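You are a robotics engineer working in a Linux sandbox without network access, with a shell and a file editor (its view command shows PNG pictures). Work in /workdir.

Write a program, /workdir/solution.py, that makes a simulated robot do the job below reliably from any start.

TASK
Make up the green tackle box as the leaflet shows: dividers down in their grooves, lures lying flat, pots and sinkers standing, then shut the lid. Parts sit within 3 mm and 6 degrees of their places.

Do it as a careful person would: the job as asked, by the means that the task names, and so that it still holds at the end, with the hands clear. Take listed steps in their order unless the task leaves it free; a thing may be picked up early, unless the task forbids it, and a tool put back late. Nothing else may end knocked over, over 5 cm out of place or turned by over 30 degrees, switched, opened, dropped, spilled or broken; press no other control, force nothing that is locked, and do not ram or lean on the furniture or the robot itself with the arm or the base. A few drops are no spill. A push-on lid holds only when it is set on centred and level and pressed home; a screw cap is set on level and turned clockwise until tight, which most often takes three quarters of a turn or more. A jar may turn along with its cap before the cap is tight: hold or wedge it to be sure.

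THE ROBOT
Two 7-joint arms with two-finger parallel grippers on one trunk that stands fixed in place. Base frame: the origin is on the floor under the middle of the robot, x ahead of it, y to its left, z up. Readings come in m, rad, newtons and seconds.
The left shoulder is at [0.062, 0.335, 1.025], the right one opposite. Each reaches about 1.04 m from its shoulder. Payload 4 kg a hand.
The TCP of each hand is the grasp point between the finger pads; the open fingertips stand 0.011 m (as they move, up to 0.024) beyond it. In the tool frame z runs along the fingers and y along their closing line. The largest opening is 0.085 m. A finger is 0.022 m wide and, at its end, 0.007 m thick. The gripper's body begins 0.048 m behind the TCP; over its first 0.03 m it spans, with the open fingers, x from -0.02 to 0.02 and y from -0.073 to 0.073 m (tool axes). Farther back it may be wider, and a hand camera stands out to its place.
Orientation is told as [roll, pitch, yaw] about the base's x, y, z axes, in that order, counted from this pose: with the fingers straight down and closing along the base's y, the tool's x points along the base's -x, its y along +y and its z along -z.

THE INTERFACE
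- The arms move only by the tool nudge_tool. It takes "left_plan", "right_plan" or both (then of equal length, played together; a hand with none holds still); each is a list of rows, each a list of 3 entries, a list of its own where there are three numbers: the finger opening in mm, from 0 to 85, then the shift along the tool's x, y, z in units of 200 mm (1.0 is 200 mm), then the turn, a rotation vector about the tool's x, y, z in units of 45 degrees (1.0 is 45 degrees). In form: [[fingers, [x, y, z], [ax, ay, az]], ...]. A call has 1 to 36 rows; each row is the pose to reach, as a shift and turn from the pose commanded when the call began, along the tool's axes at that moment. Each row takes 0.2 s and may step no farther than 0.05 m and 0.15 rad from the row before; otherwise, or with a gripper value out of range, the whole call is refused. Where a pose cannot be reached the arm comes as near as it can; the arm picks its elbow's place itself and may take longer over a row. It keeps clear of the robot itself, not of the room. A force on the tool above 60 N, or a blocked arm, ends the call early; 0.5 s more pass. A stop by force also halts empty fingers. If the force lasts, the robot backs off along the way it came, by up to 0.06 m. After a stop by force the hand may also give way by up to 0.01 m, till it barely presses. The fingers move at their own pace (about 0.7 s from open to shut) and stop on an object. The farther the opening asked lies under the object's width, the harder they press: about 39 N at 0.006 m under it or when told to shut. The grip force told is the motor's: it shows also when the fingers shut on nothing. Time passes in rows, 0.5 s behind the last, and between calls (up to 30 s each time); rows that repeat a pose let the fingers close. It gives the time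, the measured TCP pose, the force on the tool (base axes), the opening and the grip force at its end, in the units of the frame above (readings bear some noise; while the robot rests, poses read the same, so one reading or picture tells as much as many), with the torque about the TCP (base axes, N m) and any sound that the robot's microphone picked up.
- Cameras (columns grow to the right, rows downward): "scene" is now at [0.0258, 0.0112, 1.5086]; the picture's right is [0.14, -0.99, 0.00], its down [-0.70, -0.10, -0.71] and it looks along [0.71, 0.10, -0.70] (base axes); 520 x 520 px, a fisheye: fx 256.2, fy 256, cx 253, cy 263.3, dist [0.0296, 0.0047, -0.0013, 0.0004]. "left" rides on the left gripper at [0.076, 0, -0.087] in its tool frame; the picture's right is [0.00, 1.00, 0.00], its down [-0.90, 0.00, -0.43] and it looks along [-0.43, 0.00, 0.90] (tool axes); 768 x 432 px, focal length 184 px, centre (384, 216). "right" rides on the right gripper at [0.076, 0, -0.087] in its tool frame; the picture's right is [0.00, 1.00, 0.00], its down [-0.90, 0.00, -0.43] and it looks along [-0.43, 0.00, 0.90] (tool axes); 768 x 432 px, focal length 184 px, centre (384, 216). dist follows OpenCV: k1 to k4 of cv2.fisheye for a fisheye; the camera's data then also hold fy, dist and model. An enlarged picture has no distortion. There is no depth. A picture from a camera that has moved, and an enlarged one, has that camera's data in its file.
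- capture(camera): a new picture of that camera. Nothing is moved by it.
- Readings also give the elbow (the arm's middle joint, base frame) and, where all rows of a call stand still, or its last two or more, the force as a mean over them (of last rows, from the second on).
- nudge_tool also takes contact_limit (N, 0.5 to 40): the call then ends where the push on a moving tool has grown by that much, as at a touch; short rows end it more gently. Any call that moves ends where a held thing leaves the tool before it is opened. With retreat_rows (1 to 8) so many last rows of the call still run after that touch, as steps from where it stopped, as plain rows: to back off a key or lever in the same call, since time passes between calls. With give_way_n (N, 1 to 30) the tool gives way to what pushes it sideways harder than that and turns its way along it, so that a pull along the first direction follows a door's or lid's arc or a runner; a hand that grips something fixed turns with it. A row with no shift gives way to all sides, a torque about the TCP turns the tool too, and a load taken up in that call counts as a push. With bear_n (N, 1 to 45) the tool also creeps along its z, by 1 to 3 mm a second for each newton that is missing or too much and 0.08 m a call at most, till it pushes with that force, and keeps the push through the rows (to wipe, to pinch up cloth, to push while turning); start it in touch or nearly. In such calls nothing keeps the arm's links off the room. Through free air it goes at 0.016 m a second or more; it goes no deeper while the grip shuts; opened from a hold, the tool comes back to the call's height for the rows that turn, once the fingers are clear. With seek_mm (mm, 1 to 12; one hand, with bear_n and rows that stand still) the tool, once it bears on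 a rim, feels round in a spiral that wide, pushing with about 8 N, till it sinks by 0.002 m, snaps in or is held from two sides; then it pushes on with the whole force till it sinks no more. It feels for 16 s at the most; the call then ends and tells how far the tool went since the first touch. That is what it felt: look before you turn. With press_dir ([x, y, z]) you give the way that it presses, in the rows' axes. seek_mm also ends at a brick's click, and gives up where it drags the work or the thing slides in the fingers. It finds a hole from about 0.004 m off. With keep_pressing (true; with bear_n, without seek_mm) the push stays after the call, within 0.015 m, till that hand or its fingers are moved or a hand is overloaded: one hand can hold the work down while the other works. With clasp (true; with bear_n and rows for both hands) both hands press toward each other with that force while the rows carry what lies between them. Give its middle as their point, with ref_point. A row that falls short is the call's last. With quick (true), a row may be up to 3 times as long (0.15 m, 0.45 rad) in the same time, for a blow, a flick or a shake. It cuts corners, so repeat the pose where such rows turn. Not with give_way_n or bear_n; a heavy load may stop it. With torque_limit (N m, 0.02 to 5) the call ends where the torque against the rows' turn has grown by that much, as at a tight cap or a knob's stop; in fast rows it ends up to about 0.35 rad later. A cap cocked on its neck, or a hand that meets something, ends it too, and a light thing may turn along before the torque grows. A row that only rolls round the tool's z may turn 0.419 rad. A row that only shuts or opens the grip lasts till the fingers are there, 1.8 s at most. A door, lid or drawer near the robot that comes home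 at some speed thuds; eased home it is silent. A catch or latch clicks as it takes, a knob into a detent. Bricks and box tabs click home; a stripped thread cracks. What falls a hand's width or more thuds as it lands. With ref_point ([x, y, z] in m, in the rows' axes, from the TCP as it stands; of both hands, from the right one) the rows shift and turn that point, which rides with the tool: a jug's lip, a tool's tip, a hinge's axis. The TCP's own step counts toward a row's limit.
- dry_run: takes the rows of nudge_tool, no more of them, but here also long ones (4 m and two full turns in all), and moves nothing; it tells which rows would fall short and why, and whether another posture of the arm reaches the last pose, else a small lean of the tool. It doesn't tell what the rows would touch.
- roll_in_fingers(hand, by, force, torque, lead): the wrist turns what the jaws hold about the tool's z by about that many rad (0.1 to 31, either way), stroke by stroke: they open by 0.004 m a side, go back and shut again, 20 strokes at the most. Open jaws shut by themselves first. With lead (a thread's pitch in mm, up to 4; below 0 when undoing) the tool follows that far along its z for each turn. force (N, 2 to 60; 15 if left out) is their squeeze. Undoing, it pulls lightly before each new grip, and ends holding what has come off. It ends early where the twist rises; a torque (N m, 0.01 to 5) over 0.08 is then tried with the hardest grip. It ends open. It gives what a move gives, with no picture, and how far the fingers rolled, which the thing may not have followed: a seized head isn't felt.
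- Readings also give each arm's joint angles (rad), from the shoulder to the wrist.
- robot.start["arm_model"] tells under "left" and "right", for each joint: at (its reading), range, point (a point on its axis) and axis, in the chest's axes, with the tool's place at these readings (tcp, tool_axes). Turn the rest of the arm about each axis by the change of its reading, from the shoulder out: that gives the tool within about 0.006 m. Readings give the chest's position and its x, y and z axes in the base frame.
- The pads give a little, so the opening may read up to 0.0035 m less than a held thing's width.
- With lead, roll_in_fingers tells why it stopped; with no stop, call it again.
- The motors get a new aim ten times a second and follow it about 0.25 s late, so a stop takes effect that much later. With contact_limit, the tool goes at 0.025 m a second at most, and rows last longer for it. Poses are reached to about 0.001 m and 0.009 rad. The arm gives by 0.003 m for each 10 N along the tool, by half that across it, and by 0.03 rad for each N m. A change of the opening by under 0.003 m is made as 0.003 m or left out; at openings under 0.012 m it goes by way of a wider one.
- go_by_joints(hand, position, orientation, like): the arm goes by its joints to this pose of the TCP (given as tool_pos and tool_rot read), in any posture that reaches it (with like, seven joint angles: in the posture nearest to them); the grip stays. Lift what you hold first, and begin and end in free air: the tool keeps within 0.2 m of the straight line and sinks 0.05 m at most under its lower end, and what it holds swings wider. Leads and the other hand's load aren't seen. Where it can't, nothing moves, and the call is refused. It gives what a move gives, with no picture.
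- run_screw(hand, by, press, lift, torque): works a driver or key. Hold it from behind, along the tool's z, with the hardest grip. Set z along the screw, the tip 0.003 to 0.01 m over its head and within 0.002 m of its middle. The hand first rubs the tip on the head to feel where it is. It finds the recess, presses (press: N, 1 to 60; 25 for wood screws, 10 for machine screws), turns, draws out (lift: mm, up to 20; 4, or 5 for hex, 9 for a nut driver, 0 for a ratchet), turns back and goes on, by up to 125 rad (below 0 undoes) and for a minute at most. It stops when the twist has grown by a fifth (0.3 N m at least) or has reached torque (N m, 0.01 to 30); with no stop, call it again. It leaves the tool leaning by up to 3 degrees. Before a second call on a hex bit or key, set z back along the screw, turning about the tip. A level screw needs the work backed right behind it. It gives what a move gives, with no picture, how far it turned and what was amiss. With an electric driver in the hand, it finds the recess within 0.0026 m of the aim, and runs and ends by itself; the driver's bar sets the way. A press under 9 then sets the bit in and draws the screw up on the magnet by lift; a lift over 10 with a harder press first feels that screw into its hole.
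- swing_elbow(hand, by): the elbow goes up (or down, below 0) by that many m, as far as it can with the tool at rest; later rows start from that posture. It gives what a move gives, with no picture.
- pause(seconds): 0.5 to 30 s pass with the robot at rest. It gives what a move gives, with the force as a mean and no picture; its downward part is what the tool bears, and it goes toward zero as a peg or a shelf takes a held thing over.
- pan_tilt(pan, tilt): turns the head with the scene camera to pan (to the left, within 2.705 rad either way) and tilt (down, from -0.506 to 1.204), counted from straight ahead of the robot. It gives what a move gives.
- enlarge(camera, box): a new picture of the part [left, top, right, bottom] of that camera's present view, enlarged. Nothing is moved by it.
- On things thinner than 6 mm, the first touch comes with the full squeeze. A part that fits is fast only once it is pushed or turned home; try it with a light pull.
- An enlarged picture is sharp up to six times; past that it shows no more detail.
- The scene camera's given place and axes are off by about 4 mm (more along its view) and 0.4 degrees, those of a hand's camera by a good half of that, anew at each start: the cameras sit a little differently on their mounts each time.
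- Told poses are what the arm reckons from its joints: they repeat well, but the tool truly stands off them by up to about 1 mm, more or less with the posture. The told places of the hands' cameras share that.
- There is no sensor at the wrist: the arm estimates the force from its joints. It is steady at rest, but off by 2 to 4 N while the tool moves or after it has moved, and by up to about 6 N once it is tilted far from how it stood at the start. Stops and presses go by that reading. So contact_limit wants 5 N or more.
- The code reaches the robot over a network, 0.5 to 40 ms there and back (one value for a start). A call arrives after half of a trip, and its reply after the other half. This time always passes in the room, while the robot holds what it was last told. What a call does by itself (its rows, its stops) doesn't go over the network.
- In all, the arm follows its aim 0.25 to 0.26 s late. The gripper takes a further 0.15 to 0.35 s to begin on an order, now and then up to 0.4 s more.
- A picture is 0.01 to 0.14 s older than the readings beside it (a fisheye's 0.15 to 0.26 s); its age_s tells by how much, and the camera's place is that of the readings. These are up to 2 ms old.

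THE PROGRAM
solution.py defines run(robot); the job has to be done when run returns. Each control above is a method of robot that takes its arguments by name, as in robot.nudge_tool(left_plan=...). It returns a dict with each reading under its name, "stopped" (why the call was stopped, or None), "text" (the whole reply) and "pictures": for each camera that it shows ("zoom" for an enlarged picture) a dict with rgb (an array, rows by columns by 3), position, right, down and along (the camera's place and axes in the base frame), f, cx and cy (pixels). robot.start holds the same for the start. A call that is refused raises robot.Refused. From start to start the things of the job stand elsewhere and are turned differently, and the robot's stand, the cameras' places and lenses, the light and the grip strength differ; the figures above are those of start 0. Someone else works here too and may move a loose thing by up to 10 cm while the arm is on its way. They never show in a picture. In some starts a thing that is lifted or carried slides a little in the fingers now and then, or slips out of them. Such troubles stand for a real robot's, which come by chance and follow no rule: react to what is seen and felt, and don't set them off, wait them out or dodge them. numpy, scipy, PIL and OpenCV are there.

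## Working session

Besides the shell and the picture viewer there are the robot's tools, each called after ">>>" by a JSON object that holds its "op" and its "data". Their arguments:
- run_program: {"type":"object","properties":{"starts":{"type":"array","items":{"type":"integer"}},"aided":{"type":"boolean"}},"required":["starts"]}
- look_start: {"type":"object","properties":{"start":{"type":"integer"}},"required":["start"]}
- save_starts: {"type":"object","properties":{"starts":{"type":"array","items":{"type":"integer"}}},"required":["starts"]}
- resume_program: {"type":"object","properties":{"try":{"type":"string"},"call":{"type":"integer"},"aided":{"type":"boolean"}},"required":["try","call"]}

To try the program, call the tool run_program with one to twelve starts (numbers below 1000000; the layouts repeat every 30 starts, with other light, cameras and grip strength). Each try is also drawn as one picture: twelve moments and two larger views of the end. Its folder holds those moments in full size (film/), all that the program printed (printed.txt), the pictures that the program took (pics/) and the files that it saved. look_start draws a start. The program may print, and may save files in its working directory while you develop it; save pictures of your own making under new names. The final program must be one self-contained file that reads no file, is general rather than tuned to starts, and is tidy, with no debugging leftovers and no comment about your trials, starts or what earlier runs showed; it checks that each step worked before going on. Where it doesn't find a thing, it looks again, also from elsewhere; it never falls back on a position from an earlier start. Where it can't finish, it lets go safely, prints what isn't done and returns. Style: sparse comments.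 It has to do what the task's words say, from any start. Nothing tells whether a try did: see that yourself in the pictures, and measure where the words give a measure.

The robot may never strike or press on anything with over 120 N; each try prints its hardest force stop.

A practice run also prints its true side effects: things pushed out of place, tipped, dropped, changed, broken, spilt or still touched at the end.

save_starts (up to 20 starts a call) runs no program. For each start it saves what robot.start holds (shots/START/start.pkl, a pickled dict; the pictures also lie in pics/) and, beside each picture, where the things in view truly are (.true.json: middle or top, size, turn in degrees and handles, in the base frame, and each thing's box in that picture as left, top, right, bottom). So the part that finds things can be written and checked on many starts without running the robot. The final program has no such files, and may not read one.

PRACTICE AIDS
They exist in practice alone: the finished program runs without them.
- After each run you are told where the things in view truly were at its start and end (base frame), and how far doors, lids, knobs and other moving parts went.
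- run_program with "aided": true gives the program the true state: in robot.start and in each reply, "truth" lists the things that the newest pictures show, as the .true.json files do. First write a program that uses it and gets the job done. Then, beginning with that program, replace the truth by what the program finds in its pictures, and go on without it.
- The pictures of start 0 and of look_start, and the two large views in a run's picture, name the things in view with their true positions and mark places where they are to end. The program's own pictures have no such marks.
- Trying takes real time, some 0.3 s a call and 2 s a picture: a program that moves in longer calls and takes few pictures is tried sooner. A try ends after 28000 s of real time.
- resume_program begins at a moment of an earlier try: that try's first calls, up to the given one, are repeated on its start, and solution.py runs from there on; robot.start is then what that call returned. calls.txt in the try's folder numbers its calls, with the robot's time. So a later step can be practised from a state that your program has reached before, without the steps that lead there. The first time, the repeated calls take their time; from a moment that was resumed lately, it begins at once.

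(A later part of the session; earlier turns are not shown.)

>>> {"op": "run_program", "data": {"starts": [200,201,202,203,204,205,206,207,208,209,210,211], "aided": false}}

```text
start 200: the program ran to its end; ended at 877 s after 679 calls; force stops 0; side effects: none; picture: runs/057_start200/film.png
truly, at the start (base frame, m): green tackle box middle [0.536, -0.042, 0.757], turned 155.0 degrees; box divider middle [0.485, 0.293, 0.761], turned -94.0 degrees; box divider middle [0.482, 0.259, 0.761], turned -94.0 degrees; box divider middle [0.48, 0.226, 0.761], turned -94.0 degrees; box divider middle [0.478, 0.192, 0.761], turned -94.0 degrees; box divider middle [0.476, 0.158, 0.761], turned -94.0 degrees; box divider middle [0.474, 0.124, 0.761], turned -94.0 degrees; green minnow lure middle [0.694, 0.253, 0.748], turned 160.0 degrees; white popper lure middle [0.6, 0.295, 0.748], turned 65.0 degrees; orange crank lure middle [0.652, 0.405, 0.748], turned 160.0 degrees; yellow shot pot middle [0.617, 0.106, 0.753], turned 0.0 degrees; blue swivel pot middle [0.622, -0.215, 0.753], turned -57.0 degrees; red bead pot middle [0.551, -0.377, 0.753], turned 139.0 degrees; bell sinker middle [0.711, -0.031, 0.753], turned 5.0 degrees; bell sinker middle [0.733, -0.258, 0.753], turned -15.0 degrees; bell sinker middle [0.41, -0.2, 0.753], turned 159.0 degrees
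truly, at the end (base frame, m): green tackle box middle [0.536, -0.043, 0.757], turned 155.0 degrees; box divider middle [0.635, -0.056, 0.759], turned -25.0 degrees; box divider middle [0.527, -0.006, 0.759], turned 155.0 degrees; box divider middle [0.592, -0.036, 0.759], turned 155.0 degrees; box divider middle [0.458, -0.039, 0.759], turned -25.0 degrees; box divider middle [0.437, -0.029, 0.759], turned -25.0 degrees; box divider middle [0.545, -0.08, 0.759], turned -25.0 degrees; green minnow lure middle [0.589, -0.1, 0.752], turned 155.0 degrees; white popper lure middle [0.484, 0.014, 0.752], turned -25.0 degrees; orange crank lure middle [0.56, -0.022, 0.752], turned 155.0 degrees; yellow shot pot middle [0.523, -0.07, 0.757], turned -41.0 degrees; blue swivel pot middle [0.479, -0.049, 0.757], turned 120.0 degrees; red bead pot middle [0.613, -0.047, 0.757], turned 85.0 degrees; bell sinker middle [0.646, -0.061, 0.757], turned -102.0 degrees; bell sinker middle [0.447, -0.033, 0.757], turned 35.0 degrees; bell sinker middle [0.425, -0.025, 0.757], turned 32.0 degrees
Looking again: stopped in row 3 (left hand): the held thing left the tool; the commanded pose is now the measured one
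Looking again: stopped (right hand): the held thing left the tool; the commanded pose is now the measured one
The tackle box is made up and shut.

start 201: the program ran to its end; ended at 887 s after 650 calls; force stops 0; side effects: none; picture: runs/057_start201/film.png
truly, at the start (base frame, m): green tackle box middle [0.515, 0.057, 0.757], turned 177.0 degrees; box divider middle [0.491, 0.353, 0.761], turned -112.0 degrees; box divider middle [0.479, 0.321, 0.761], turned -112.0 degrees; box divider middle [0.466, 0.289, 0.761], turned -112.0 degrees; box divider middle [0.454, 0.258, 0.761], turned -112.0 degrees; box divider middle [0.441, 0.226, 0.761], turned -112.0 degrees; box divider middle [0.429, 0.194, 0.761], turned -112.0 degrees; green minnow lure middle [0.334, 0.117, 0.748], turned -78.0 degrees; white popper lure middle [0.334, 0.426, 0.748], turned -45.0 degrees; orange crank lure middle [0.557, 0.199, 0.748], turned -105.0 degrees; yellow shot pot middle [0.604, -0.184, 0.753], turned -55.0 degrees; blue swivel pot middle [0.525, -0.47, 0.753], turned -2.0 degrees; red bead pot middle [0.534, -0.133, 0.753], turned -23.0 degrees; bell sinker middle [0.593, -0.3, 0.753], turned -92.0 degrees; bell sinker middle [0.488, -0.167, 0.753], turned 10.0 degrees; bell sinker middle [0.361, -0.231, 0.753], turned -128.0 degrees
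truly, at the end (base frame, m): green tackle box middle [0.514, 0.056, 0.757], turned 177.0 degrees; box divider middle [0.537, 0.025, 0.759], turned -3.0 degrees; box divider middle [0.44, 0.031, 0.759], turned -3.0 degrees; box divider middle [0.417, 0.033, 0.759], turned -3.0 degrees; box divider middle [0.611, 0.08, 0.759], turned 177.0 degrees; box divider middle [0.564, 0.082, 0.759], turned 177.0 degrees; box divider middle [0.492, 0.087, 0.759], turned 177.0 degrees; green minnow lure middle [0.584, 0.021, 0.752], turned 174.0 degrees; white popper lure middle [0.445, 0.09, 0.752], turned -4.0 degrees; orange crank lure middle [0.528, 0.084, 0.752], turned 177.0 degrees; yellow shot pot middle [0.513, 0.027, 0.757], turned -57.0 degrees; blue swivel pot middle [0.465, 0.03, 0.757], turned 44.0 degrees; red bead pot middle [0.587, 0.081, 0.757], turned -50.0 degrees; bell sinker middle [0.428, 0.032, 0.757], turned -107.0 degrees; bell sinker middle [0.405, 0.033, 0.757], turned -101.0 degrees; bell sinker middle [0.624, 0.078, 0.757], turned 94.0 degrees
The tackle box is made up and shut.

start 202: the program ran to its end; ended at 817 s after 634 calls; force stops 0; side effects: none; picture: runs/057_start202/film.png
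truly, at the start (base frame, m): green tackle box middle [0.572, 0.065, 0.757], turned 76.0 degrees; box divider middle [0.525, 0.41, 0.761], turned -90.0 degrees; box divider middle [0.525, 0.376, 0.761], turned -90.0 degrees; box divider middle [0.525, 0.342, 0.761], turned -90.0 degrees; box divider middle [0.525, 0.308, 0.761], turned -90.0 degrees; box divider middle [0.525, 0.274, 0.761], turned -90.0 degrees; box divider middle [0.525, 0.24, 0.761], turned -90.0 degrees; green minnow lure middle [0.53, 0.49, 0.748], turned -20.0 degrees; white popper lure middle [0.619, 0.321, 0.748], turned -99.0 degrees; orange crank lure middle [0.453, 0.34, 0.748], turned -71.0 degrees; yellow shot pot middle [0.638, -0.305, 0.753], turned 139.0 degrees; blue swivel pot middle [0.568, -0.315, 0.753], turned -2.0 degrees; red bead pot middle [0.652, -0.142, 0.753], turned -65.0 degrees; bell sinker middle [0.508, -0.394, 0.753], turned 40.0 degrees; bell sinker middle [0.449, -0.072, 0.753], turned 99.0 degrees; bell sinker middle [0.497, -0.19, 0.753], turned -103.0 degrees
truly, at the end (base frame, m): green tackle box middle [0.573, 0.065, 0.757], turned 76.0 degrees; box divider middle [0.591, 0.011, 0.759], turned -104.0 degrees; box divider middle [0.568, 0.165, 0.759], turned -103.0 degrees; box divider middle [0.539, 0.048, 0.759], turned -103.0 degrees; box divider middle [0.562, 0.142, 0.759], turned -104.0 degrees; box divider middle [0.58, -0.036, 0.759], turned -104.0 degrees; box divider middle [0.608, 0.081, 0.759], turned -104.0 degrees; green minnow lure middle [0.527, -0.001, 0.752], turned -107.0 degrees; white popper lure middle [0.62, 0.128, 0.752], turned 76.0 degrees; orange crank lure middle [0.6, 0.045, 0.752], turned -105.0 degrees; yellow shot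 pot middle [0.544, 0.072, 0.757], turned -177.0 degrees; blue swivel pot middle [0.556, 0.118, 0.757], turned 40.0 degrees; red bead pot middle [0.585, -0.012, 0.757], turned -18.0 degrees; bell sinker middle [0.565, 0.153, 0.757], turned 22.0 degrees; bell sinker middle [0.577, -0.048, 0.757], turned 86.0 degrees; bell sinker middle [0.569, 0.177, 0.757], turned -68.0 degrees
Looking again: the red bead pot isn't where it was
The tackle box is made up and shut.

start 203: the program ran to its end; ended at 997 s after 779 calls; force stops 0; side effects: none; picture: runs/057_start203/film.png
truly, at the start (base frame, m): green tackle box middle [0.457, 0.016, 0.757], turned -76.0 degrees; box divider middle [0.332, 0.356, 0.761], turned -99.0 degrees; box divider middle [0.327, 0.323, 0.761], turned -99.0 degrees; box divider middle [0.321, 0.289, 0.761], turned -99.0 degrees; box divider middle [0.316, 0.255, 0.761], turned -99.0 degrees; box divider middle [0.311, 0.222, 0.761], turned -99.0 degrees; box divider middle [0.306, 0.188, 0.761], turned -99.0 degrees; green minnow lure middle [0.236, 0.253, 0.748], turned -88.0 degrees; white popper lure middle [0.499, 0.206, 0.748], turned 35.0 degrees; orange crank lure middle [0.302, 0.432, 0.748], turned 167.0 degrees; yellow shot pot middle [0.541, -0.251, 0.753], turned -79.0 degrees; blue swivel pot middle [0.28, -0.204, 0.753], turned 143.0 degrees; red bead pot middle [0.368, -0.409, 0.753], turned 146.0 degrees; bell sinker middle [0.334, -0.162, 0.753], turned -132.0 degrees; bell sinker middle [0.341, -0.086, 0.753], turned 32.0 degrees; bell sinker middle [0.485, -0.296, 0.753], turned 117.0 degrees
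truly, at the end (base frame, m): green tackle box middle [0.457, 0.015, 0.757], turned -75.0 degrees; box divider middle [0.509, -0.07, 0.759], turned 105.0 degrees; box divider middle [0.416, 0.054, 0.759], turned -76.0 degrees; box divider middle [0.434, -0.016, 0.759], turned -75.0 degrees; box divider middle [0.403, 0.101, 0.759], turned -75.0 degrees; box divider middle [0.503, -0.047, 0.759], turned 105.0 degrees; box divider middle [0.479, 0.046, 0.759], turned 104.0 degrees; green minnow lure middle [0.467, 0.092, 0.752], turned -75.0 degrees; white popper lure middle [0.447, -0.062, 0.752], turned 103.0 degrees; orange crank lure middle [0.424, 0.018, 0.752], turned 104.0 degrees; yellow shot pot middle [0.486, 0.022, 0.757], turned -17.0 degrees; blue swivel pot middle [0.497, -0.024, 0.757], turned -155.0 degrees; red bead pot middle [0.409, 0.077, 0.757], turned -131.0 degrees; bell sinker middle [0.401, 0.112, 0.757], turned 24.0 degrees; bell sinker middle [0.506, -0.059, 0.757], turned 27.0 degrees; bell sinker middle [0.513, -0.083, 0.757], turned -39.0 degrees
Looking again: stopped in row 4 (left hand): the held thing left the tool; the commanded pose is now the measured one
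Looking again: the blue swivel pot isn't where it was
The tackle box is made up and shut.

start 204: the program ran to its end; ended at 840 s after 659 calls; force stops 0; side effects: none; picture: runs/057_start204/film.png
truly, at the start (base frame, m): green tackle box middle [0.465, 0.064, 0.757], turned -14.0 degrees; box divider middle [0.404, 0.361, 0.761], turned -92.0 degrees; box divider middle [0.402, 0.327, 0.761], turned -92.0 degrees; box divider middle [0.401, 0.293, 0.761], turned -92.0 degrees; box divider middle [0.399, 0.259, 0.761], turned -92.0 degrees; box divider middle [0.398, 0.225, 0.761], turned -92.0 degrees; box divider middle [0.396, 0.191, 0.761], turned -92.0 degrees; green minnow lure middle [0.625, 0.379, 0.748], turned 178.0 degrees; white popper lure middle [0.453, 0.435, 0.748], turned 37.0 degrees; orange crank lure middle [0.634, 0.306, 0.748], turned 96.0 degrees; yellow shot pot middle [0.402, -0.4, 0.753], turned -173.0 degrees; blue swivel pot middle [0.456, -0.059, 0.753], turned -114.0 degrees; red bead pot middle [0.56, -0.122, 0.753], turned -127.0 degrees; bell sinker middle [0.403, -0.289, 0.753], turned -37.0 degrees; bell sinker middle [0.611, -0.212, 0.753], turned -157.0 degrees; bell sinker middle [0.691, -0.197, 0.753], turned -127.0 degrees
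truly, at the end (base frame, m): green tackle box middle [0.488, 0.024, 0.757], turned -15.0 degrees; box divider middle [0.472, 0.059, 0.759], turned 166.0 degrees; box divider middle [0.588, 0.029, 0.759], turned 165.0 degrees; box divider middle [0.565, 0.035, 0.759], turned 165.0 degrees; box divider middle [0.388, 0.02, 0.759], turned 166.0 degrees; box divider middle [0.434, 0.008, 0.759], turned -14.0 degrees; box divider middle [0.504, -0.01, 0.759], turned -14.0 degrees; green minnow lure middle [0.425, 0.071, 0.752], turned 165.0 degrees; white popper lure middle [0.551, -0.022, 0.752], turned 165.0 degrees; orange crank lure middle [0.47, 0.0, 0.752], turned 166.0 degrees; yellow shot pot middle [0.495, 0.053, 0.757], turned -142.0 degrees; blue swivel pot middle [0.542, 0.041, 0.757], turned -162.0 degrees; red bead pot middle [0.411, 0.015, 0.757], turned -124.0 degrees; bell sinker middle [0.377, 0.023, 0.757], turned -91.0 degrees; bell sinker middle [0.576, 0.032, 0.757], turned 175.0 degrees; bell sinker middle [0.599, 0.026, 0.757], turned -72.0 degrees
The tackle box is made up and shut.

start 205: the program ran to its end; ended at 1150 s after 888 calls; force stops 0; side effects: none; picture: runs/057_start205/film.png
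truly, at the start (base frame, m): green tackle box middle [0.363, 0.109, 0.757], turned -16.0 degrees; box divider middle [0.343, 0.431, 0.761], turned -105.0 degrees; box divider middle [0.334, 0.399, 0.761], turned -105.0 degrees; box divider middle [0.325, 0.366, 0.761], turned -105.0 degrees; box divider middle [0.316, 0.333, 0.761], turned -105.0 degrees; box divider middle [0.307, 0.3, 0.761], turned -105.0 degrees; box divider middle [0.299, 0.267, 0.761], turned -105.0 degrees; green minnow lure middle [0.475, 0.294, 0.748], turned -111.0 degrees; white popper lure middle [0.554, 0.139, 0.748], turned -101.0 degrees; orange crank lure middle [0.55, 0.296, 0.748], turned 48.0 degrees; yellow shot pot middle [0.439, -0.054, 0.753], turned -139.0 degrees; blue swivel pot middle [0.533, -0.001, 0.753], turned -140.0 degrees; red bead pot middle [0.323, -0.264, 0.753], turned -132.0 degrees; bell sinker middle [0.313, -0.025, 0.753], turned -118.0 degrees; bell sinker middle [0.428, -0.272, 0.753], turned 0.0 degrees; bell sinker middle [0.444, -0.108, 0.753], turned -91.0 degrees
truly, at the end (base frame, m): green tackle box middle [0.386, 0.071, 0.757], turned -16.0 degrees; box divider middle [0.371, 0.106, 0.759], turned 164.0 degrees; box divider middle [0.463, 0.08, 0.759], turned 164.0 degrees; box divider middle [0.486, 0.074, 0.759], turned 164.0 degrees; box divider middle [0.285, 0.069, 0.759], turned 164.0 degrees; box divider middle [0.401, 0.036, 0.759], turned 164.0 degrees; box divider middle [0.332, 0.055, 0.759], turned -16.0 degrees; green minnow lure middle [0.324, 0.119, 0.752], turned 161.0 degrees; white popper lure middle [0.448, 0.023, 0.752], turned -15.0 degrees; orange crank lure middle [0.366, 0.047, 0.752], turned -16.0 degrees;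 yellow shot pot middle [0.394, 0.099, 0.757], turned 162.0 degrees; blue swivel pot middle [0.44, 0.087, 0.757], turned -169.0 degrees; red bead pot middle [0.309, 0.061, 0.757], turned 171.0 degrees; bell sinker middle [0.499, 0.07, 0.757], turned 92.0 degrees; bell sinker middle [0.475, 0.077, 0.757], turned 66.0 degrees; bell sinker middle [0.274, 0.072, 0.757], turned -35.0 degrees
Looking again: no free way for the arm
Looking again: no free way for the arm
Looking again: no free way for the arm
Looking again: no free way for the arm
Looking again: no free way for the arm
Looking again: no free way for the arm
Looking again: stopped in row 4 (left hand): the held thing left the tool; the commanded pose is now the measured one
Looking again: the sinker isn't where it was
The tackle box is made up and shut.

start 206: the program ran to its end; ended at 1328 s after 971 calls; force stops 0; side effects: none; picture: runs/057_start206/film.png
truly, at the start (base frame, m): green tackle box middle [0.649, -0.089, 0.757], turned 167.0 degrees; box divider middle [0.526, 0.3, 0.761], turned -112.0 degrees; box divider middle [0.514, 0.269, 0.761], turned -112.0 degrees; box divider middle [0.501, 0.237, 0.761], turned -112.0 degrees; box divider middle [0.488, 0.206, 0.761], turned -112.0 degrees; box divider middle [0.475, 0.174, 0.761], turned -112.0 degrees; box divider middle [0.463, 0.143, 0.761], turned -112.0 degrees; green minnow lure middle [0.616, 0.11, 0.748], turned 146.0 degrees; white popper lure middle [0.65, 0.411, 0.748], turned 163.0 degrees; orange crank lure middle [0.689, 0.225, 0.748], turned -162.0 degrees; yellow shot pot middle [0.442, -0.076, 0.753], turned 170.0 degrees; blue swivel pot middle [0.697, -0.218, 0.753], turned -119.0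 degrees; red bead pot middle [0.521, -0.314, 0.753], turned 79.0 degrees; bell sinker middle [0.461, -0.136, 0.753], turned 63.0 degrees; bell sinker middle [0.582, -0.25, 0.753], turned -39.0 degrees; bell sinker middle [0.697, -0.328, 0.753], turned 76.0 degrees
truly, at the end (base frame, m): green tackle box middle [0.651, -0.088, 0.757], turned 166.0 degrees; box divider middle [0.636, -0.053, 0.759], turned -14.0 degrees; box divider middle [0.705, -0.07, 0.759], turned -14.0 degrees; box divider middle [0.752, -0.082, 0.759], turned -13.0 degrees; box divider middle [0.552, -0.093, 0.759], turned -14.0 degrees; box divider middle [0.575, -0.099, 0.759], turned -13.0 degrees; box divider middle [0.668, -0.122, 0.759], turned -14.0 degrees; green minnow lure middle [0.714, -0.134, 0.752], turned 165.0 degrees; white popper lure middle [0.588, -0.04, 0.752], turned 164.0 degrees; orange crank lure middle [0.67, -0.062, 0.752], turned 165.0 degrees; yellow shot pot middle [0.644, -0.117, 0.757], turned 124.0 degrees; blue swivel pot middle [0.598, -0.104, 0.757], turned 119.0 degrees; red bead pot middle [0.728, -0.077, 0.757], turned -150.0 degrees; bell sinker middle [0.539, -0.091, 0.757], turned 85.0 degrees; bell sinker middle [0.764, -0.084, 0.757], turned -113.0 degrees; bell sinker middle [0.563, -0.097, 0.757], turned -16.0 degrees
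Looking again: no free way for the arm
Looking again: no free way for the arm
Looking again: no free way for the arm
Looking again: the green minnow isn't where it was
The tackle box is made up and shut.

start 207: the program ran to its end; ended at 812 s after 650 calls; force stops 0; side effects: none; picture: runs/057_start207/film.png
truly, at the start (base frame, m): green tackle box middle [0.539, 0.079, 0.757], turned 90.0 degrees; box divider middle [0.474, 0.428, 0.761], turned -95.0 degrees; box divider middle [0.47, 0.394, 0.761], turned -95.0 degrees; box divider middle [0.467, 0.36, 0.761], turned -95.0 degrees; box divider middle [0.464, 0.326, 0.761], turned -95.0 degrees; box divider middle [0.461, 0.292, 0.761], turned -95.0 degrees; box divider middle [0.458, 0.259, 0.761], turned -95.0 degrees; green minnow lure middle [0.642, 0.335, 0.748], turned 76.0 degrees; white popper lure middle [0.673, 0.124, 0.748], turned -165.0 degrees; orange crank lure middle [0.678, 0.218, 0.748], turned -42.0 degrees; yellow shot pot middle [0.559, -0.211, 0.753], turned -140.0 degrees; blue swivel pot middle [0.419, 0.113, 0.753], turned -109.0 degrees; red bead pot middle [0.681, -0.167, 0.753], turned 123.0 degrees; bell sinker middle [0.518, -0.15, 0.753], turned 143.0 degrees; bell sinker middle [0.619, -0.231, 0.753], turned -11.0 degrees; bell sinker middle [0.628, -0.384, 0.753], turned 131.0 degrees
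truly, at the end (base frame, m): green tackle box middle [0.539, 0.079, 0.757], turned 90.0 degrees; box divider middle [0.51, 0.055, 0.759], turned -90.0 degrees; box divider middle [0.509, 0.151, 0.759], turned -90.0 degrees; box divider middle [0.509, 0.175, 0.759], turned -90.0 degrees; box divider middle [0.569, -0.017, 0.759], turned -90.0 degrees; box divider middle [0.569, 0.031, 0.759], turned -90.0 degrees; box divider middle [0.568, 0.102, 0.759], turned -90.0 degrees; green minnow lure middle [0.509, 0.007, 0.752], turned -90.0 degrees; white popper lure middle [0.568, 0.15, 0.752], turned 89.0 degrees; orange crank lure middle [0.569, 0.066, 0.752], turned -90.0 degrees; yellow shot pot middle [0.51, 0.079, 0.757], turned -91.0 degrees; blue swivel pot middle [0.509, 0.127, 0.757], turned -144.0 degrees; red bead pot middle [0.569, 0.006, 0.757], turned 171.0 degrees; bell sinker middle [0.51, 0.187, 0.757], turned -147.0 degrees; bell sinker middle [0.51, 0.163, 0.757], turned -10.0 degrees; bell sinker middle [0.568, -0.03, 0.757], turned -145.0 degrees
Looking again: the blue swivel pot isn't where it was
The tackle box is made up and shut.

start 208: the program ran to its end; ended at 957 s after 748 calls; force stops 0; side effects: none; picture: runs/057_start208/film.png
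truly, at the start (base frame, m): green tackle box middle [0.57, -0.032, 0.757], turned 115.0 degrees; box divider middle [0.453, 0.338, 0.761], turned -81.0 degrees; box divider middle [0.459, 0.304, 0.761], turned -81.0 degrees; box divider middle [0.464, 0.27, 0.761], turned -81.0 degrees; box divider middle [0.469, 0.237, 0.761], turned -81.0 degrees; box divider middle [0.475, 0.203, 0.761], turned -81.0 degrees; box divider middle [0.48, 0.17, 0.761], turned -81.0 degrees; green minnow lure middle [0.381, 0.41, 0.748], turned 121.0 degrees; white popper lure middle [0.359, 0.013, 0.748], turned -91.0 degrees; orange crank lure middle [0.621, 0.365, 0.748], turned -31.0 degrees; yellow shot pot middle [0.454, -0.312, 0.753], turned 144.0 degrees; blue swivel pot middle [0.369, -0.122, 0.753], turned -24.0 degrees; red bead pot middle [0.367, -0.257, 0.753], turned -173.0 degrees; bell sinker middle [0.52, -0.41, 0.753], turned -171.0 degrees; bell sinker middle [0.417, -0.097, 0.753], turned 87.0 degrees; bell sinker middle [0.631, -0.221, 0.753], turned -91.0 degrees
truly, at the end (base frame, m): green tackle box middle [0.571, -0.032, 0.757], turned 115.0 degrees; box divider middle [0.638, -0.106, 0.759], turned 115.0 degrees; box divider middle [0.588, 0.003, 0.759], turned -65.0 degrees; box divider middle [0.618, -0.062, 0.759], turned -65.0 degrees; box divider middle [0.503, 0.043, 0.759], turned -65.0 degrees; box divider middle [0.555, -0.066, 0.759], turned -65.0 degrees; box divider middle [0.514, 0.021, 0.759], turned -65.0 degrees; green minnow lure middle [0.575, -0.111, 0.752], turned -64.0 degrees; white popper lure middle [0.566, 0.047, 0.752], turned -68.0 degrees; orange crank lure middle [0.604, -0.031, 0.752], turned -64.0 degrees; yellow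 shot pot middle [0.545, -0.044, 0.757], turned -143.0 degrees; blue swivel pot middle [0.523, -0.001, 0.757], turned 98.0 degrees; red bead pot middle [0.629, -0.084, 0.757], turned 148.0 degrees; bell sinker middle [0.498, 0.054, 0.757], turned -141.0 degrees; bell sinker middle [0.646, -0.115, 0.757], turned 7.0 degrees; bell sinker middle [0.507, 0.031, 0.757], turned -75.0 degrees
Looking again: the sinker isn't where it was
The tackle box is made up and shut.

start 209: the program ran to its end; ended at 1781 s after 861 calls; force stops 0; side effects: none; picture: runs/057_start209/film.png
truly, at the start (base frame, m): green tackle box middle [0.64, 0.04, 0.757], turned 96.0 degrees; box divider middle [0.439, 0.453, 0.761], turned -112.0 degrees; box divider middle [0.427, 0.421, 0.761], turned -112.0 degrees; box divider middle [0.414, 0.389, 0.761], turned -112.0 degrees; box divider middle [0.402, 0.358, 0.761], turned -112.0 degrees; box divider middle [0.389, 0.326, 0.761], turned -112.0 degrees; box divider middle [0.376, 0.295, 0.761], turned -112.0 degrees; green minnow lure middle [0.494, 0.18, 0.748], turned -95.0 degrees; white popper lure middle [0.568, 0.38, 0.748], turned 41.0 degrees; orange crank lure middle [0.518, 0.305, 0.748], turned -33.0 degrees; yellow shot pot middle [0.503, -0.11, 0.753], turned 137.0 degrees; blue swivel pot middle [0.378, -0.232, 0.753], turned -24.0 degrees; red bead pot middle [0.521, -0.228, 0.753], turned 90.0 degrees; bell sinker middle [0.483, -0.049, 0.753], turned -165.0 degrees; bell sinker middle [0.377, 0.147, 0.753], turned 167.0 degrees; bell sinker middle [0.381, -0.008, 0.753], turned 5.0 degrees
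truly, at the end (base frame, m): green tackle box middle [0.641, 0.04, 0.757], turned 96.0 degrees; box divider middle [0.615, 0.013, 0.759], turned -84.0 degrees; box divider middle [0.604, 0.108, 0.759], turned -84.0 degrees; box divider middle [0.6, 0.132, 0.759], turned -83.0 degrees; box divider middle [0.481, 0.334, 0.741], turned 32.0 degrees; box divider middle [0.676, -0.005, 0.759], turned 96.0 degrees; box divider middle [0.681, -0.052, 0.759], turned 96.0 degrees; green minnow lure middle [0.494, 0.18, 0.748], turned -95.0 degrees; white popper lure middle [0.568, 0.38, 0.748], turned 41.0 degrees; orange crank lure middle [0.519, 0.305, 0.748], turned -34.0 degrees; yellow shot pot middle [0.503, -0.11, 0.753], turned 137.0 degrees; blue swivel pot middle [0.378, -0.232, 0.753], turned -24.0 degrees; red bead pot middle [0.521, -0.228, 0.753], turned 90.0 degrees; bell sinker middle [0.483, -0.049, 0.753], turned -165.0 degrees; bell sinker middle [0.377, 0.147, 0.753], turned 167.0 degrees; bell sinker middle [0.381, -0.008, 0.753], turned 5.0 degrees
Looking again: stopped (left hand): the held thing left the tool; the commanded pose is now the measured one
Stopped: too many tries to find everything. Not done: divider, orange crank, white popper, green minnow, yellow shot pot, blue swivel pot, red bead pot, sinker, sinker, sinker, shutting the lid.

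start 210: the program ran to its end; ended at 854 s after 662 calls; force stops 0; side effects: none; picture: runs/057_start210/film.png
truly, at the start (base frame, m): green tackle box middle [0.657, 0.117, 0.757], turned -129.0 degrees; box divider middle [0.478, 0.464, 0.761], turned -98.0 degrees; box divider middle [0.473, 0.43, 0.761], turned -98.0 degrees; box divider middle [0.468, 0.397, 0.761], turned -98.0 degrees; box divider middle [0.463, 0.363, 0.761], turned -98.0 degrees; box divider middle [0.459, 0.329, 0.761], turned -98.0 degrees; box divider middle [0.454, 0.296, 0.761], turned -98.0 degrees; green minnow lure middle [0.586, 0.337, 0.748], turned -15.0 degrees; white popper lure middle [0.591, 0.497, 0.748], turned -43.0 degrees; orange crank lure middle [0.677, 0.458, 0.748], turned 148.0 degrees; yellow shot pot middle [0.708, -0.286, 0.753], turned -88.0 degrees; blue swivel pot middle [0.699, -0.2, 0.753], turned 10.0 degrees; red bead pot middle [0.566, -0.145, 0.753], turned -104.0 degrees; bell sinker middle [0.462, 0.075, 0.753], turned 171.0 degrees; bell sinker middle [0.455, -0.043, 0.753], turned 18.0 degrees; bell sinker middle [0.58, -0.071, 0.753], turned 3.0 degrees
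truly, at the end (base frame, m): green tackle box middle [0.657, 0.118, 0.757], turned -128.0 degrees; box divider middle [0.695, 0.118, 0.759], turned 52.0 degrees; box divider middle [0.635, 0.043, 0.759], turned 52.0 degrees; box divider middle [0.62, 0.025, 0.759], turned 52.0 degrees; box divider middle [0.694, 0.212, 0.759], turned -128.0 degrees; box divider middle [0.664, 0.174, 0.759], turned -128.0 degrees; box divider middle [0.619, 0.118, 0.759], turned -129.0 degrees; green minnow lure middle [0.725, 0.156, 0.752], turned -129.0 degrees; white popper lure middle [0.589, 0.08, 0.752], turned 52.0 degrees; orange crank lure middle [0.641, 0.146, 0.752], turned -129.0 degrees; yellow shot pot middle [0.68, 0.101, 0.757], turned 8.0 degrees; blue swivel pot middle [0.65, 0.063, 0.757], turned 18.0 degrees; red bead pot middle [0.679, 0.192, 0.757], turned -45.0 degrees; bell sinker middle [0.701, 0.22, 0.757], turned 174.0 degrees; bell sinker middle [0.628, 0.034, 0.757], turned 107.0 degrees; bell sinker middle [0.613, 0.015, 0.757], turned 44.0 degrees
The tackle box is made up and shut.

start 211: the program ran to its end; ended at 1287 s after 955 calls; force stops 0; side effects: none; picture: runs/057_start211/film.png
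truly, at the start (base frame, m): green tackle box middle [0.587, 0.086, 0.757], turned -86.0 degrees; box divider middle [0.401, 0.455, 0.761], turned -73.0 degrees; box divider middle [0.411, 0.422, 0.761], turned -73.0 degrees; box divider middle [0.421, 0.39, 0.761], turned -73.0 degrees; box divider middle [0.432, 0.357, 0.761], turned -73.0 degrees; box divider middle [0.442, 0.325, 0.761], turned -73.0 degrees; box divider middle [0.452, 0.293, 0.761], turned -73.0 degrees; green minnow lure middle [0.439, 0.173, 0.748], turned 144.0 degrees; white popper lure middle [0.625, 0.279, 0.748], turned 89.0 degrees; orange crank lure middle [0.605, 0.481, 0.748], turned 121.0 degrees; yellow shot pot middle [0.764, -0.03, 0.753], turned 116.0 degrees; blue swivel pot middle [0.626, -0.321, 0.753], turned 155.0 degrees; red bead pot middle [0.698, 0.079, 0.753], turned -2.0 degrees; bell sinker middle [0.445, 0.09, 0.753], turned -84.0 degrees; bell sinker middle [0.627, -0.261, 0.753], turned -31.0 degrees; bell sinker middle [0.626, -0.074, 0.753], turned -127.0 degrees
truly, at the end (base frame, m): green tackle box middle [0.588, 0.085, 0.757], turned -87.0 degrees; box divider middle [0.556, 0.131, 0.759], turned -87.0 degrees; box divider middle [0.56, 0.059, 0.759], turned -87.0 degrees; box divider middle [0.553, 0.179, 0.759], turned -87.0 degrees; box divider middle [0.623, -0.009, 0.759], turned -87.0 degrees; box divider middle [0.621, 0.015, 0.759], turned -87.0 degrees; box divider middle [0.616, 0.111, 0.759], turned -86.0 degrees; green minnow lure middle [0.613, 0.158, 0.752], turned 93.0 degrees; white popper lure middle [0.563, 0.011, 0.752], turned 90.0 degrees; orange crank lure middle [0.558, 0.094, 0.752], turned 92.0 degrees; yellow shot pot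 middle [0.618, 0.088, 0.757], turned 83.0 degrees; blue swivel pot middle [0.62, 0.039, 0.757], turned -145.0 degrees; red bead pot middle [0.555, 0.155, 0.757], turned 17.0 degrees; bell sinker middle [0.623, 0.002, 0.757], turned -35.0 degrees; bell sinker middle [0.624, -0.022, 0.757], turned -29.0 degrees; bell sinker middle [0.553, 0.192, 0.757], turned -132.0 degrees
Looking again: something is in the divider's way
Looking again: the blue swivel pot isn't where it was
Looking again: something is in the fingers' way
Looking again: something is in the fingers' way
Looking again: something is in the fingers' way
Looking again: something is in the fingers' way
Looking again: something is in the fingers' way
Stopped: too many tries to shut the lid. Not done: shutting the lid.
```

```bash
cd /workdir; cp solution.py good_057.py; ls runs/057_start209 runs/057_start209/film; ls runs/057_start209/pics | wc -l; grep -n "left the tool" runs/057_start209/calls.txt | cut -c1-300; head -5 runs/057_start209/calls.txt | cut -c1-300
```

```text
runs/057_start209:
calls.txt
film
film.png
pics
printed.txt
solution.py

runs/057_start209/film:
00_0s.png
01_51s.png
02_99s.png
03_157s.png
04_255s.png
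05_410s.png
06_582s.png
07_764s.png
08_945s.png
09_1171s.png
10_1446s.png
11_1781s.png
690
1 2.8 s go_by_joints
2 5.8 s go_by_joints
3 6.6 s nudge_tool
4 6.6 s enlarge
5 8.1 s nudge_tool
```

View /workdir/runs/057_start209/film.png

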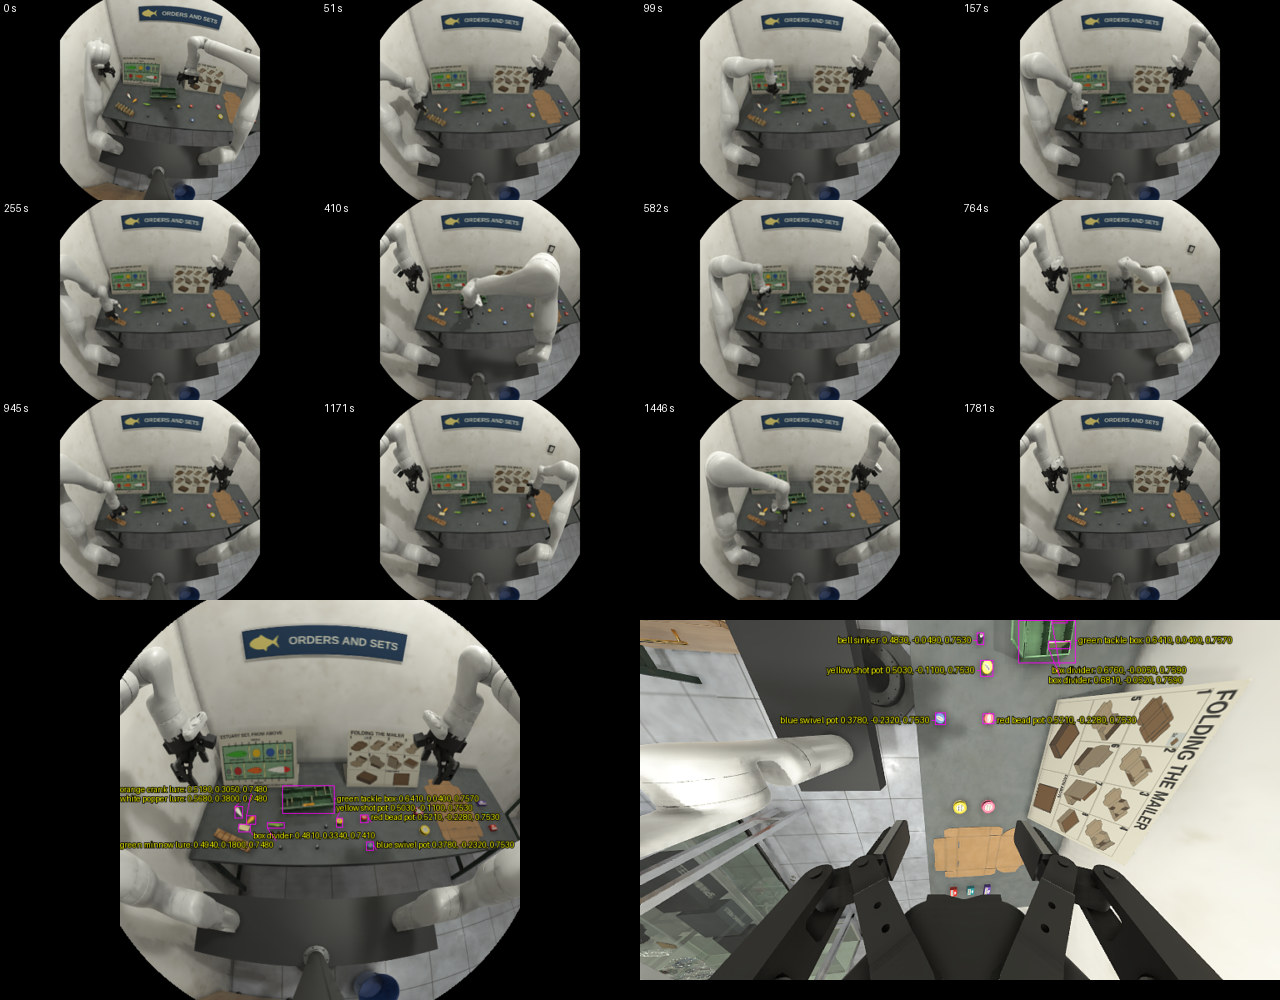

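View /workdir/runs/057_start211/film.png

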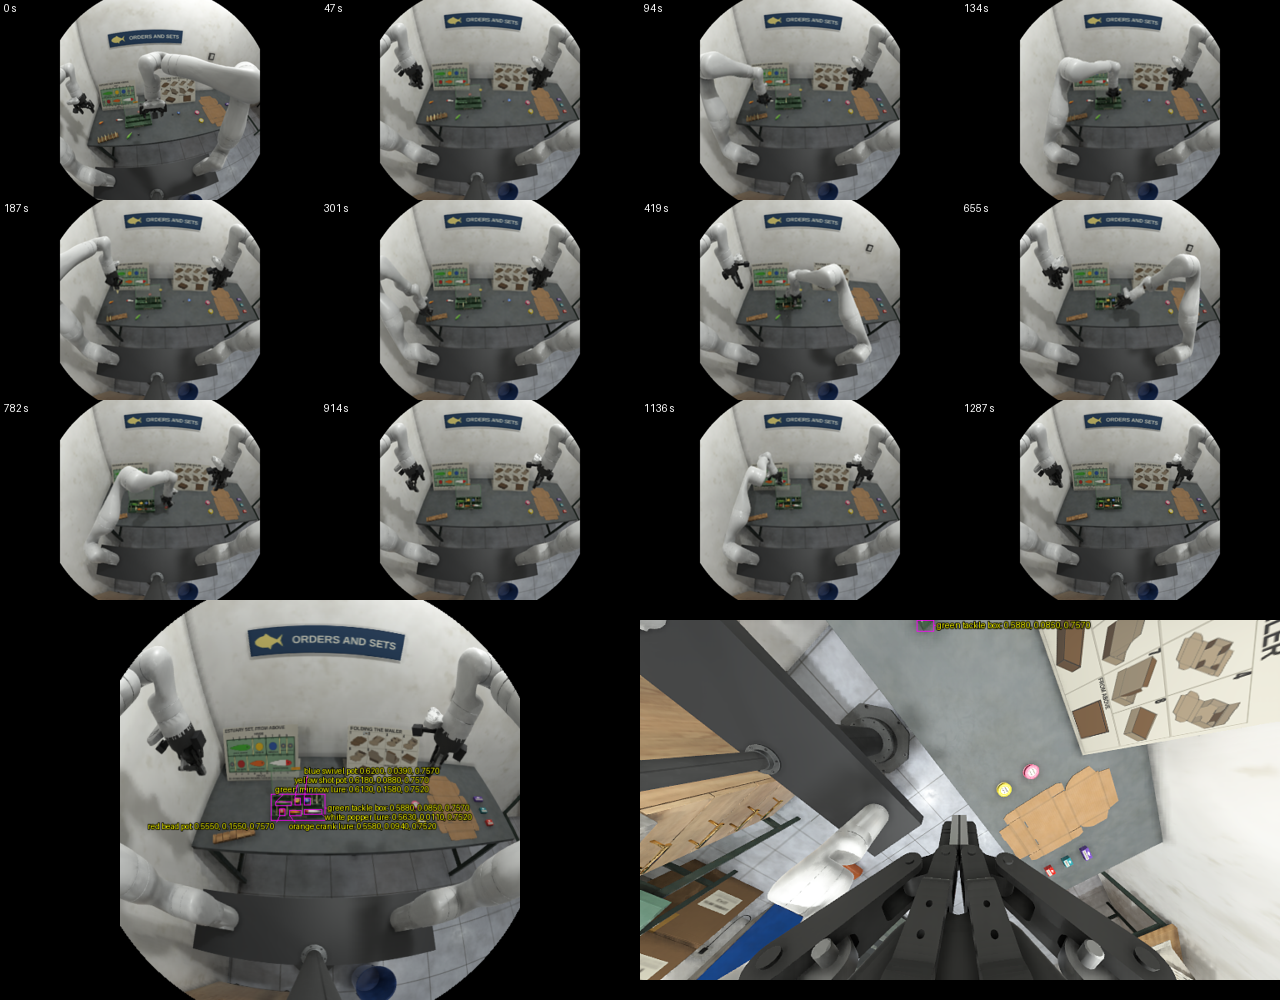

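```bash
cd /workdir; awk '{print $1,$2,$4}' runs/057_start209/calls.txt | sed -n 165,260p | tr '\n' ';'; ls runs/057_start209/pics | sed -n 1,6p;  ls runs/057_start209/pics | grep png | sed -n 55,110p | tr '\n' ' '; cat mont.py; cat exp/init.py; cat exp/x.py
```

```text
165 193.3 nudge_tool;166 193.3 enlarge;167 194.1 nudge_tool;168 195.4 nudge_tool;169 196.6 nudge_tool;170 197.9 nudge_tool;171 199.0 nudge_tool;172 201.1 go_by_joints;173 202.8 go_by_joints;174 204.5 go_by_joints;175 206.2 go_by_joints;176 207.9 go_by_joints;177 209.3 go_by_joints;178 210.6 go_by_joints;179 210.6 enlarge;180 212.5 nudge_tool;181 212.5 enlarge;182 213.3 nudge_tool;183 214.0 nudge_tool;184 214.8 nudge_tool;185 215.5 nudge_tool;186 216.2 nudge_tool;187 218.1 nudge_tool;188 219.8 nudge_tool;189 221.1 nudge_tool;190 222.2 nudge_tool;191 222.2 enlarge;192 222.3 enlarge;193 224.2 nudge_tool;194 225.5 go_by_joints;195 225.5 enlarge;196 230.6 go_by_joints;197 230.7 enlarge;198 235.8 go_by_joints;199 235.8 enlarge;200 240.9 go_by_joints;201 241.0 enlarge;202 243.5 nudge_tool;203 252.1 go_by_joints;204 252.1 enlarge;205 252.2 enlarge;206 254.6 nudge_tool;207 254.6 enlarge;208 255.4 nudge_tool;209 256.1 nudge_tool;210 256.9 nudge_tool;211 257.6 nudge_tool;212 258.3 nudge_tool;213 259.7 nudge_tool;214 260.4 nudge_tool;215 261.1 nudge_tool;216 261.8 nudge_tool;217 263.1 nudge_tool;218 264.5 nudge_tool;219 265.6 nudge_tool;220 267.0 go_by_joints;221 267.8 nudge_tool;222 271.0 go_by_joints;223 271.0 enlarge;224 271.1 enlarge;225 271.1 enlarge;226 271.1 enlarge;227 271.1 enlarge;228 271.2 enlarge;229 276.8 nudge_tool;230 283.3 go_by_joints;231 283.3 enlarge;232 288.5 go_by_joints;233 288.5 enlarge;234 293.6 go_by_joints;235 293.7 enlarge;236 298.8 go_by_joints;237 298.8 enlarge;238 302.5 go_by_joints;239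 302.5 enlarge;240 307.6 go_by_joints;241 307.7 enlarge;242 312.8 go_by_joints;243 312.8 enlarge;244 317.9 go_by_joints;245 317.9 enlarge;246 318.0 enlarge;247 324.6 go_by_joints;248 324.6 enlarge;249 329.7 go_by_joints;250 329.7 enlarge;251 334.9 go_by_joints;252 334.9 enlarge;253 340.0 go_by_joints;254 340.0 enlarge;255 345.0 go_by_joints;256 345.1 enlarge;257 350.3 go_by_joints;258 350.3 enlarge;259 355.4 go_by_joints;260 355.4 enlarge;000_left.json
000_left.png
000_right.json
000_right.png
000_scene.json
000_scene.png
235_zoom.png 238_zoom.png 255_zoom.png 256_zoom.png 257_zoom.png 258_zoom.png 259_zoom.png 260_zoom.png 263_zoom.png 266_zoom.png 268_zoom.png 270_zoom.png 272_zoom.png 275_zoom.png 277_zoom.png 279_zoom.png 280_zoom.png 283_zoom.png 285_zoom.png 287_zoom.png 289_zoom.png 292_zoom.png 294_zoom.png 296_zoom.png 298_zoom.png 302_zoom.png 304_zoom.png 307_zoom.png 309_zoom.png 314_zoom.png 316_zoom.png 319_zoom.png 322_zoom.png 326_zoom.png 329_zoom.png 331_zoom.png 334_zoom.png 336_zoom.png 338_zoom.png 340_zoom.png 342_zoom.png 346_zoom.png 348_zoom.png 350_zoom.png 352_zoom.png 355_zoom.png 358_zoom.png 360_zoom.png 362_zoom.png 364_zoom.png 366_zoom.png 368_zoom.png 371_zoom.png 373_zoom.png 375_zoom.png 377_zoom.png import sys
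from PIL import Image
out,cols=sys.argv[1],int(sys.argv[2]); ims=[Image.open(f) for f in sys.argv[3:]]
w=max(i.width for i in ims);h=max(i.height for i in ims)
M=Image.new('RGB',(w*cols,h*((len(ims)+cols-1)//cols)))
for k,i in enumerate(ims): M.paste(i,(w*(k%cols),h*(k//cols)))
M.save(out)
def init_from_truth(robot):
    job=Job(robot)
    for h in HANDS: job.calibrate(h)
    job.survey(); robot.capture(camera='scene'); w=job.world; w.loose=[t for t in w.loose if not w.racked(t) and w.off_box(t.place)>0 and t.quality>0.6]
    t=[t for t in robot.truth if t['name'].endswith('tackle box')][0]; w.box[:2,3]=t['centre'][:2]
    for s,(k,r,n) in enumerate(LEAFLET):
        if any(k.name in u['name'] and np.linalg.norm(u['centre'][:2]-w.seat(s)[:2,3])<0.008 for u in robot.truth):
            w.packed[s]=inverse(w.box)@w.seat(s)
            if k.form=='lure':
                u=robot.things(k.name)[0]
                if np.cos(u['yaw']*DEG-yaw_of(w.box))<0: w.packed[s]=w.packed[s]@pose(rot=turn(Z*np.pi))
    job.prepared=True; print('packed',sorted(w.packed)); return job
def _run_rest(job):
    upset=False
    while not job.shut:
        try:
            if upset: job.regroup()
            upset=False; job.step()
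        except Trouble as e: print('Looking again',e); job.count("x",None,16); upset=True
    job.withdraw()

def main(robot):
    job=Job(robot); rig=job.rig
    a=rig.joints('right'); b=np.array([0.236,0.628,-0.021,2.295,0.326,-0.571,-0.08]); ch=rig.chains['right']
    rig.overlook(np.array([0.55,0,0.8]),40)
    def show(s):
        r=robot.enlarge(camera='scene',box=[200,120,330,250])
        print(s,rig.joints('right').round(2),[(t['centre'],t.get('yaw')) for t in robot.truth if 'tackle' in t['name']],np.round(rig.now['right_force']))
    show(0)
    for s in STEPS:
        rig.swing('right',a+s*(b-a)); show(s)
    job.world.box=None
STEPS=()
```

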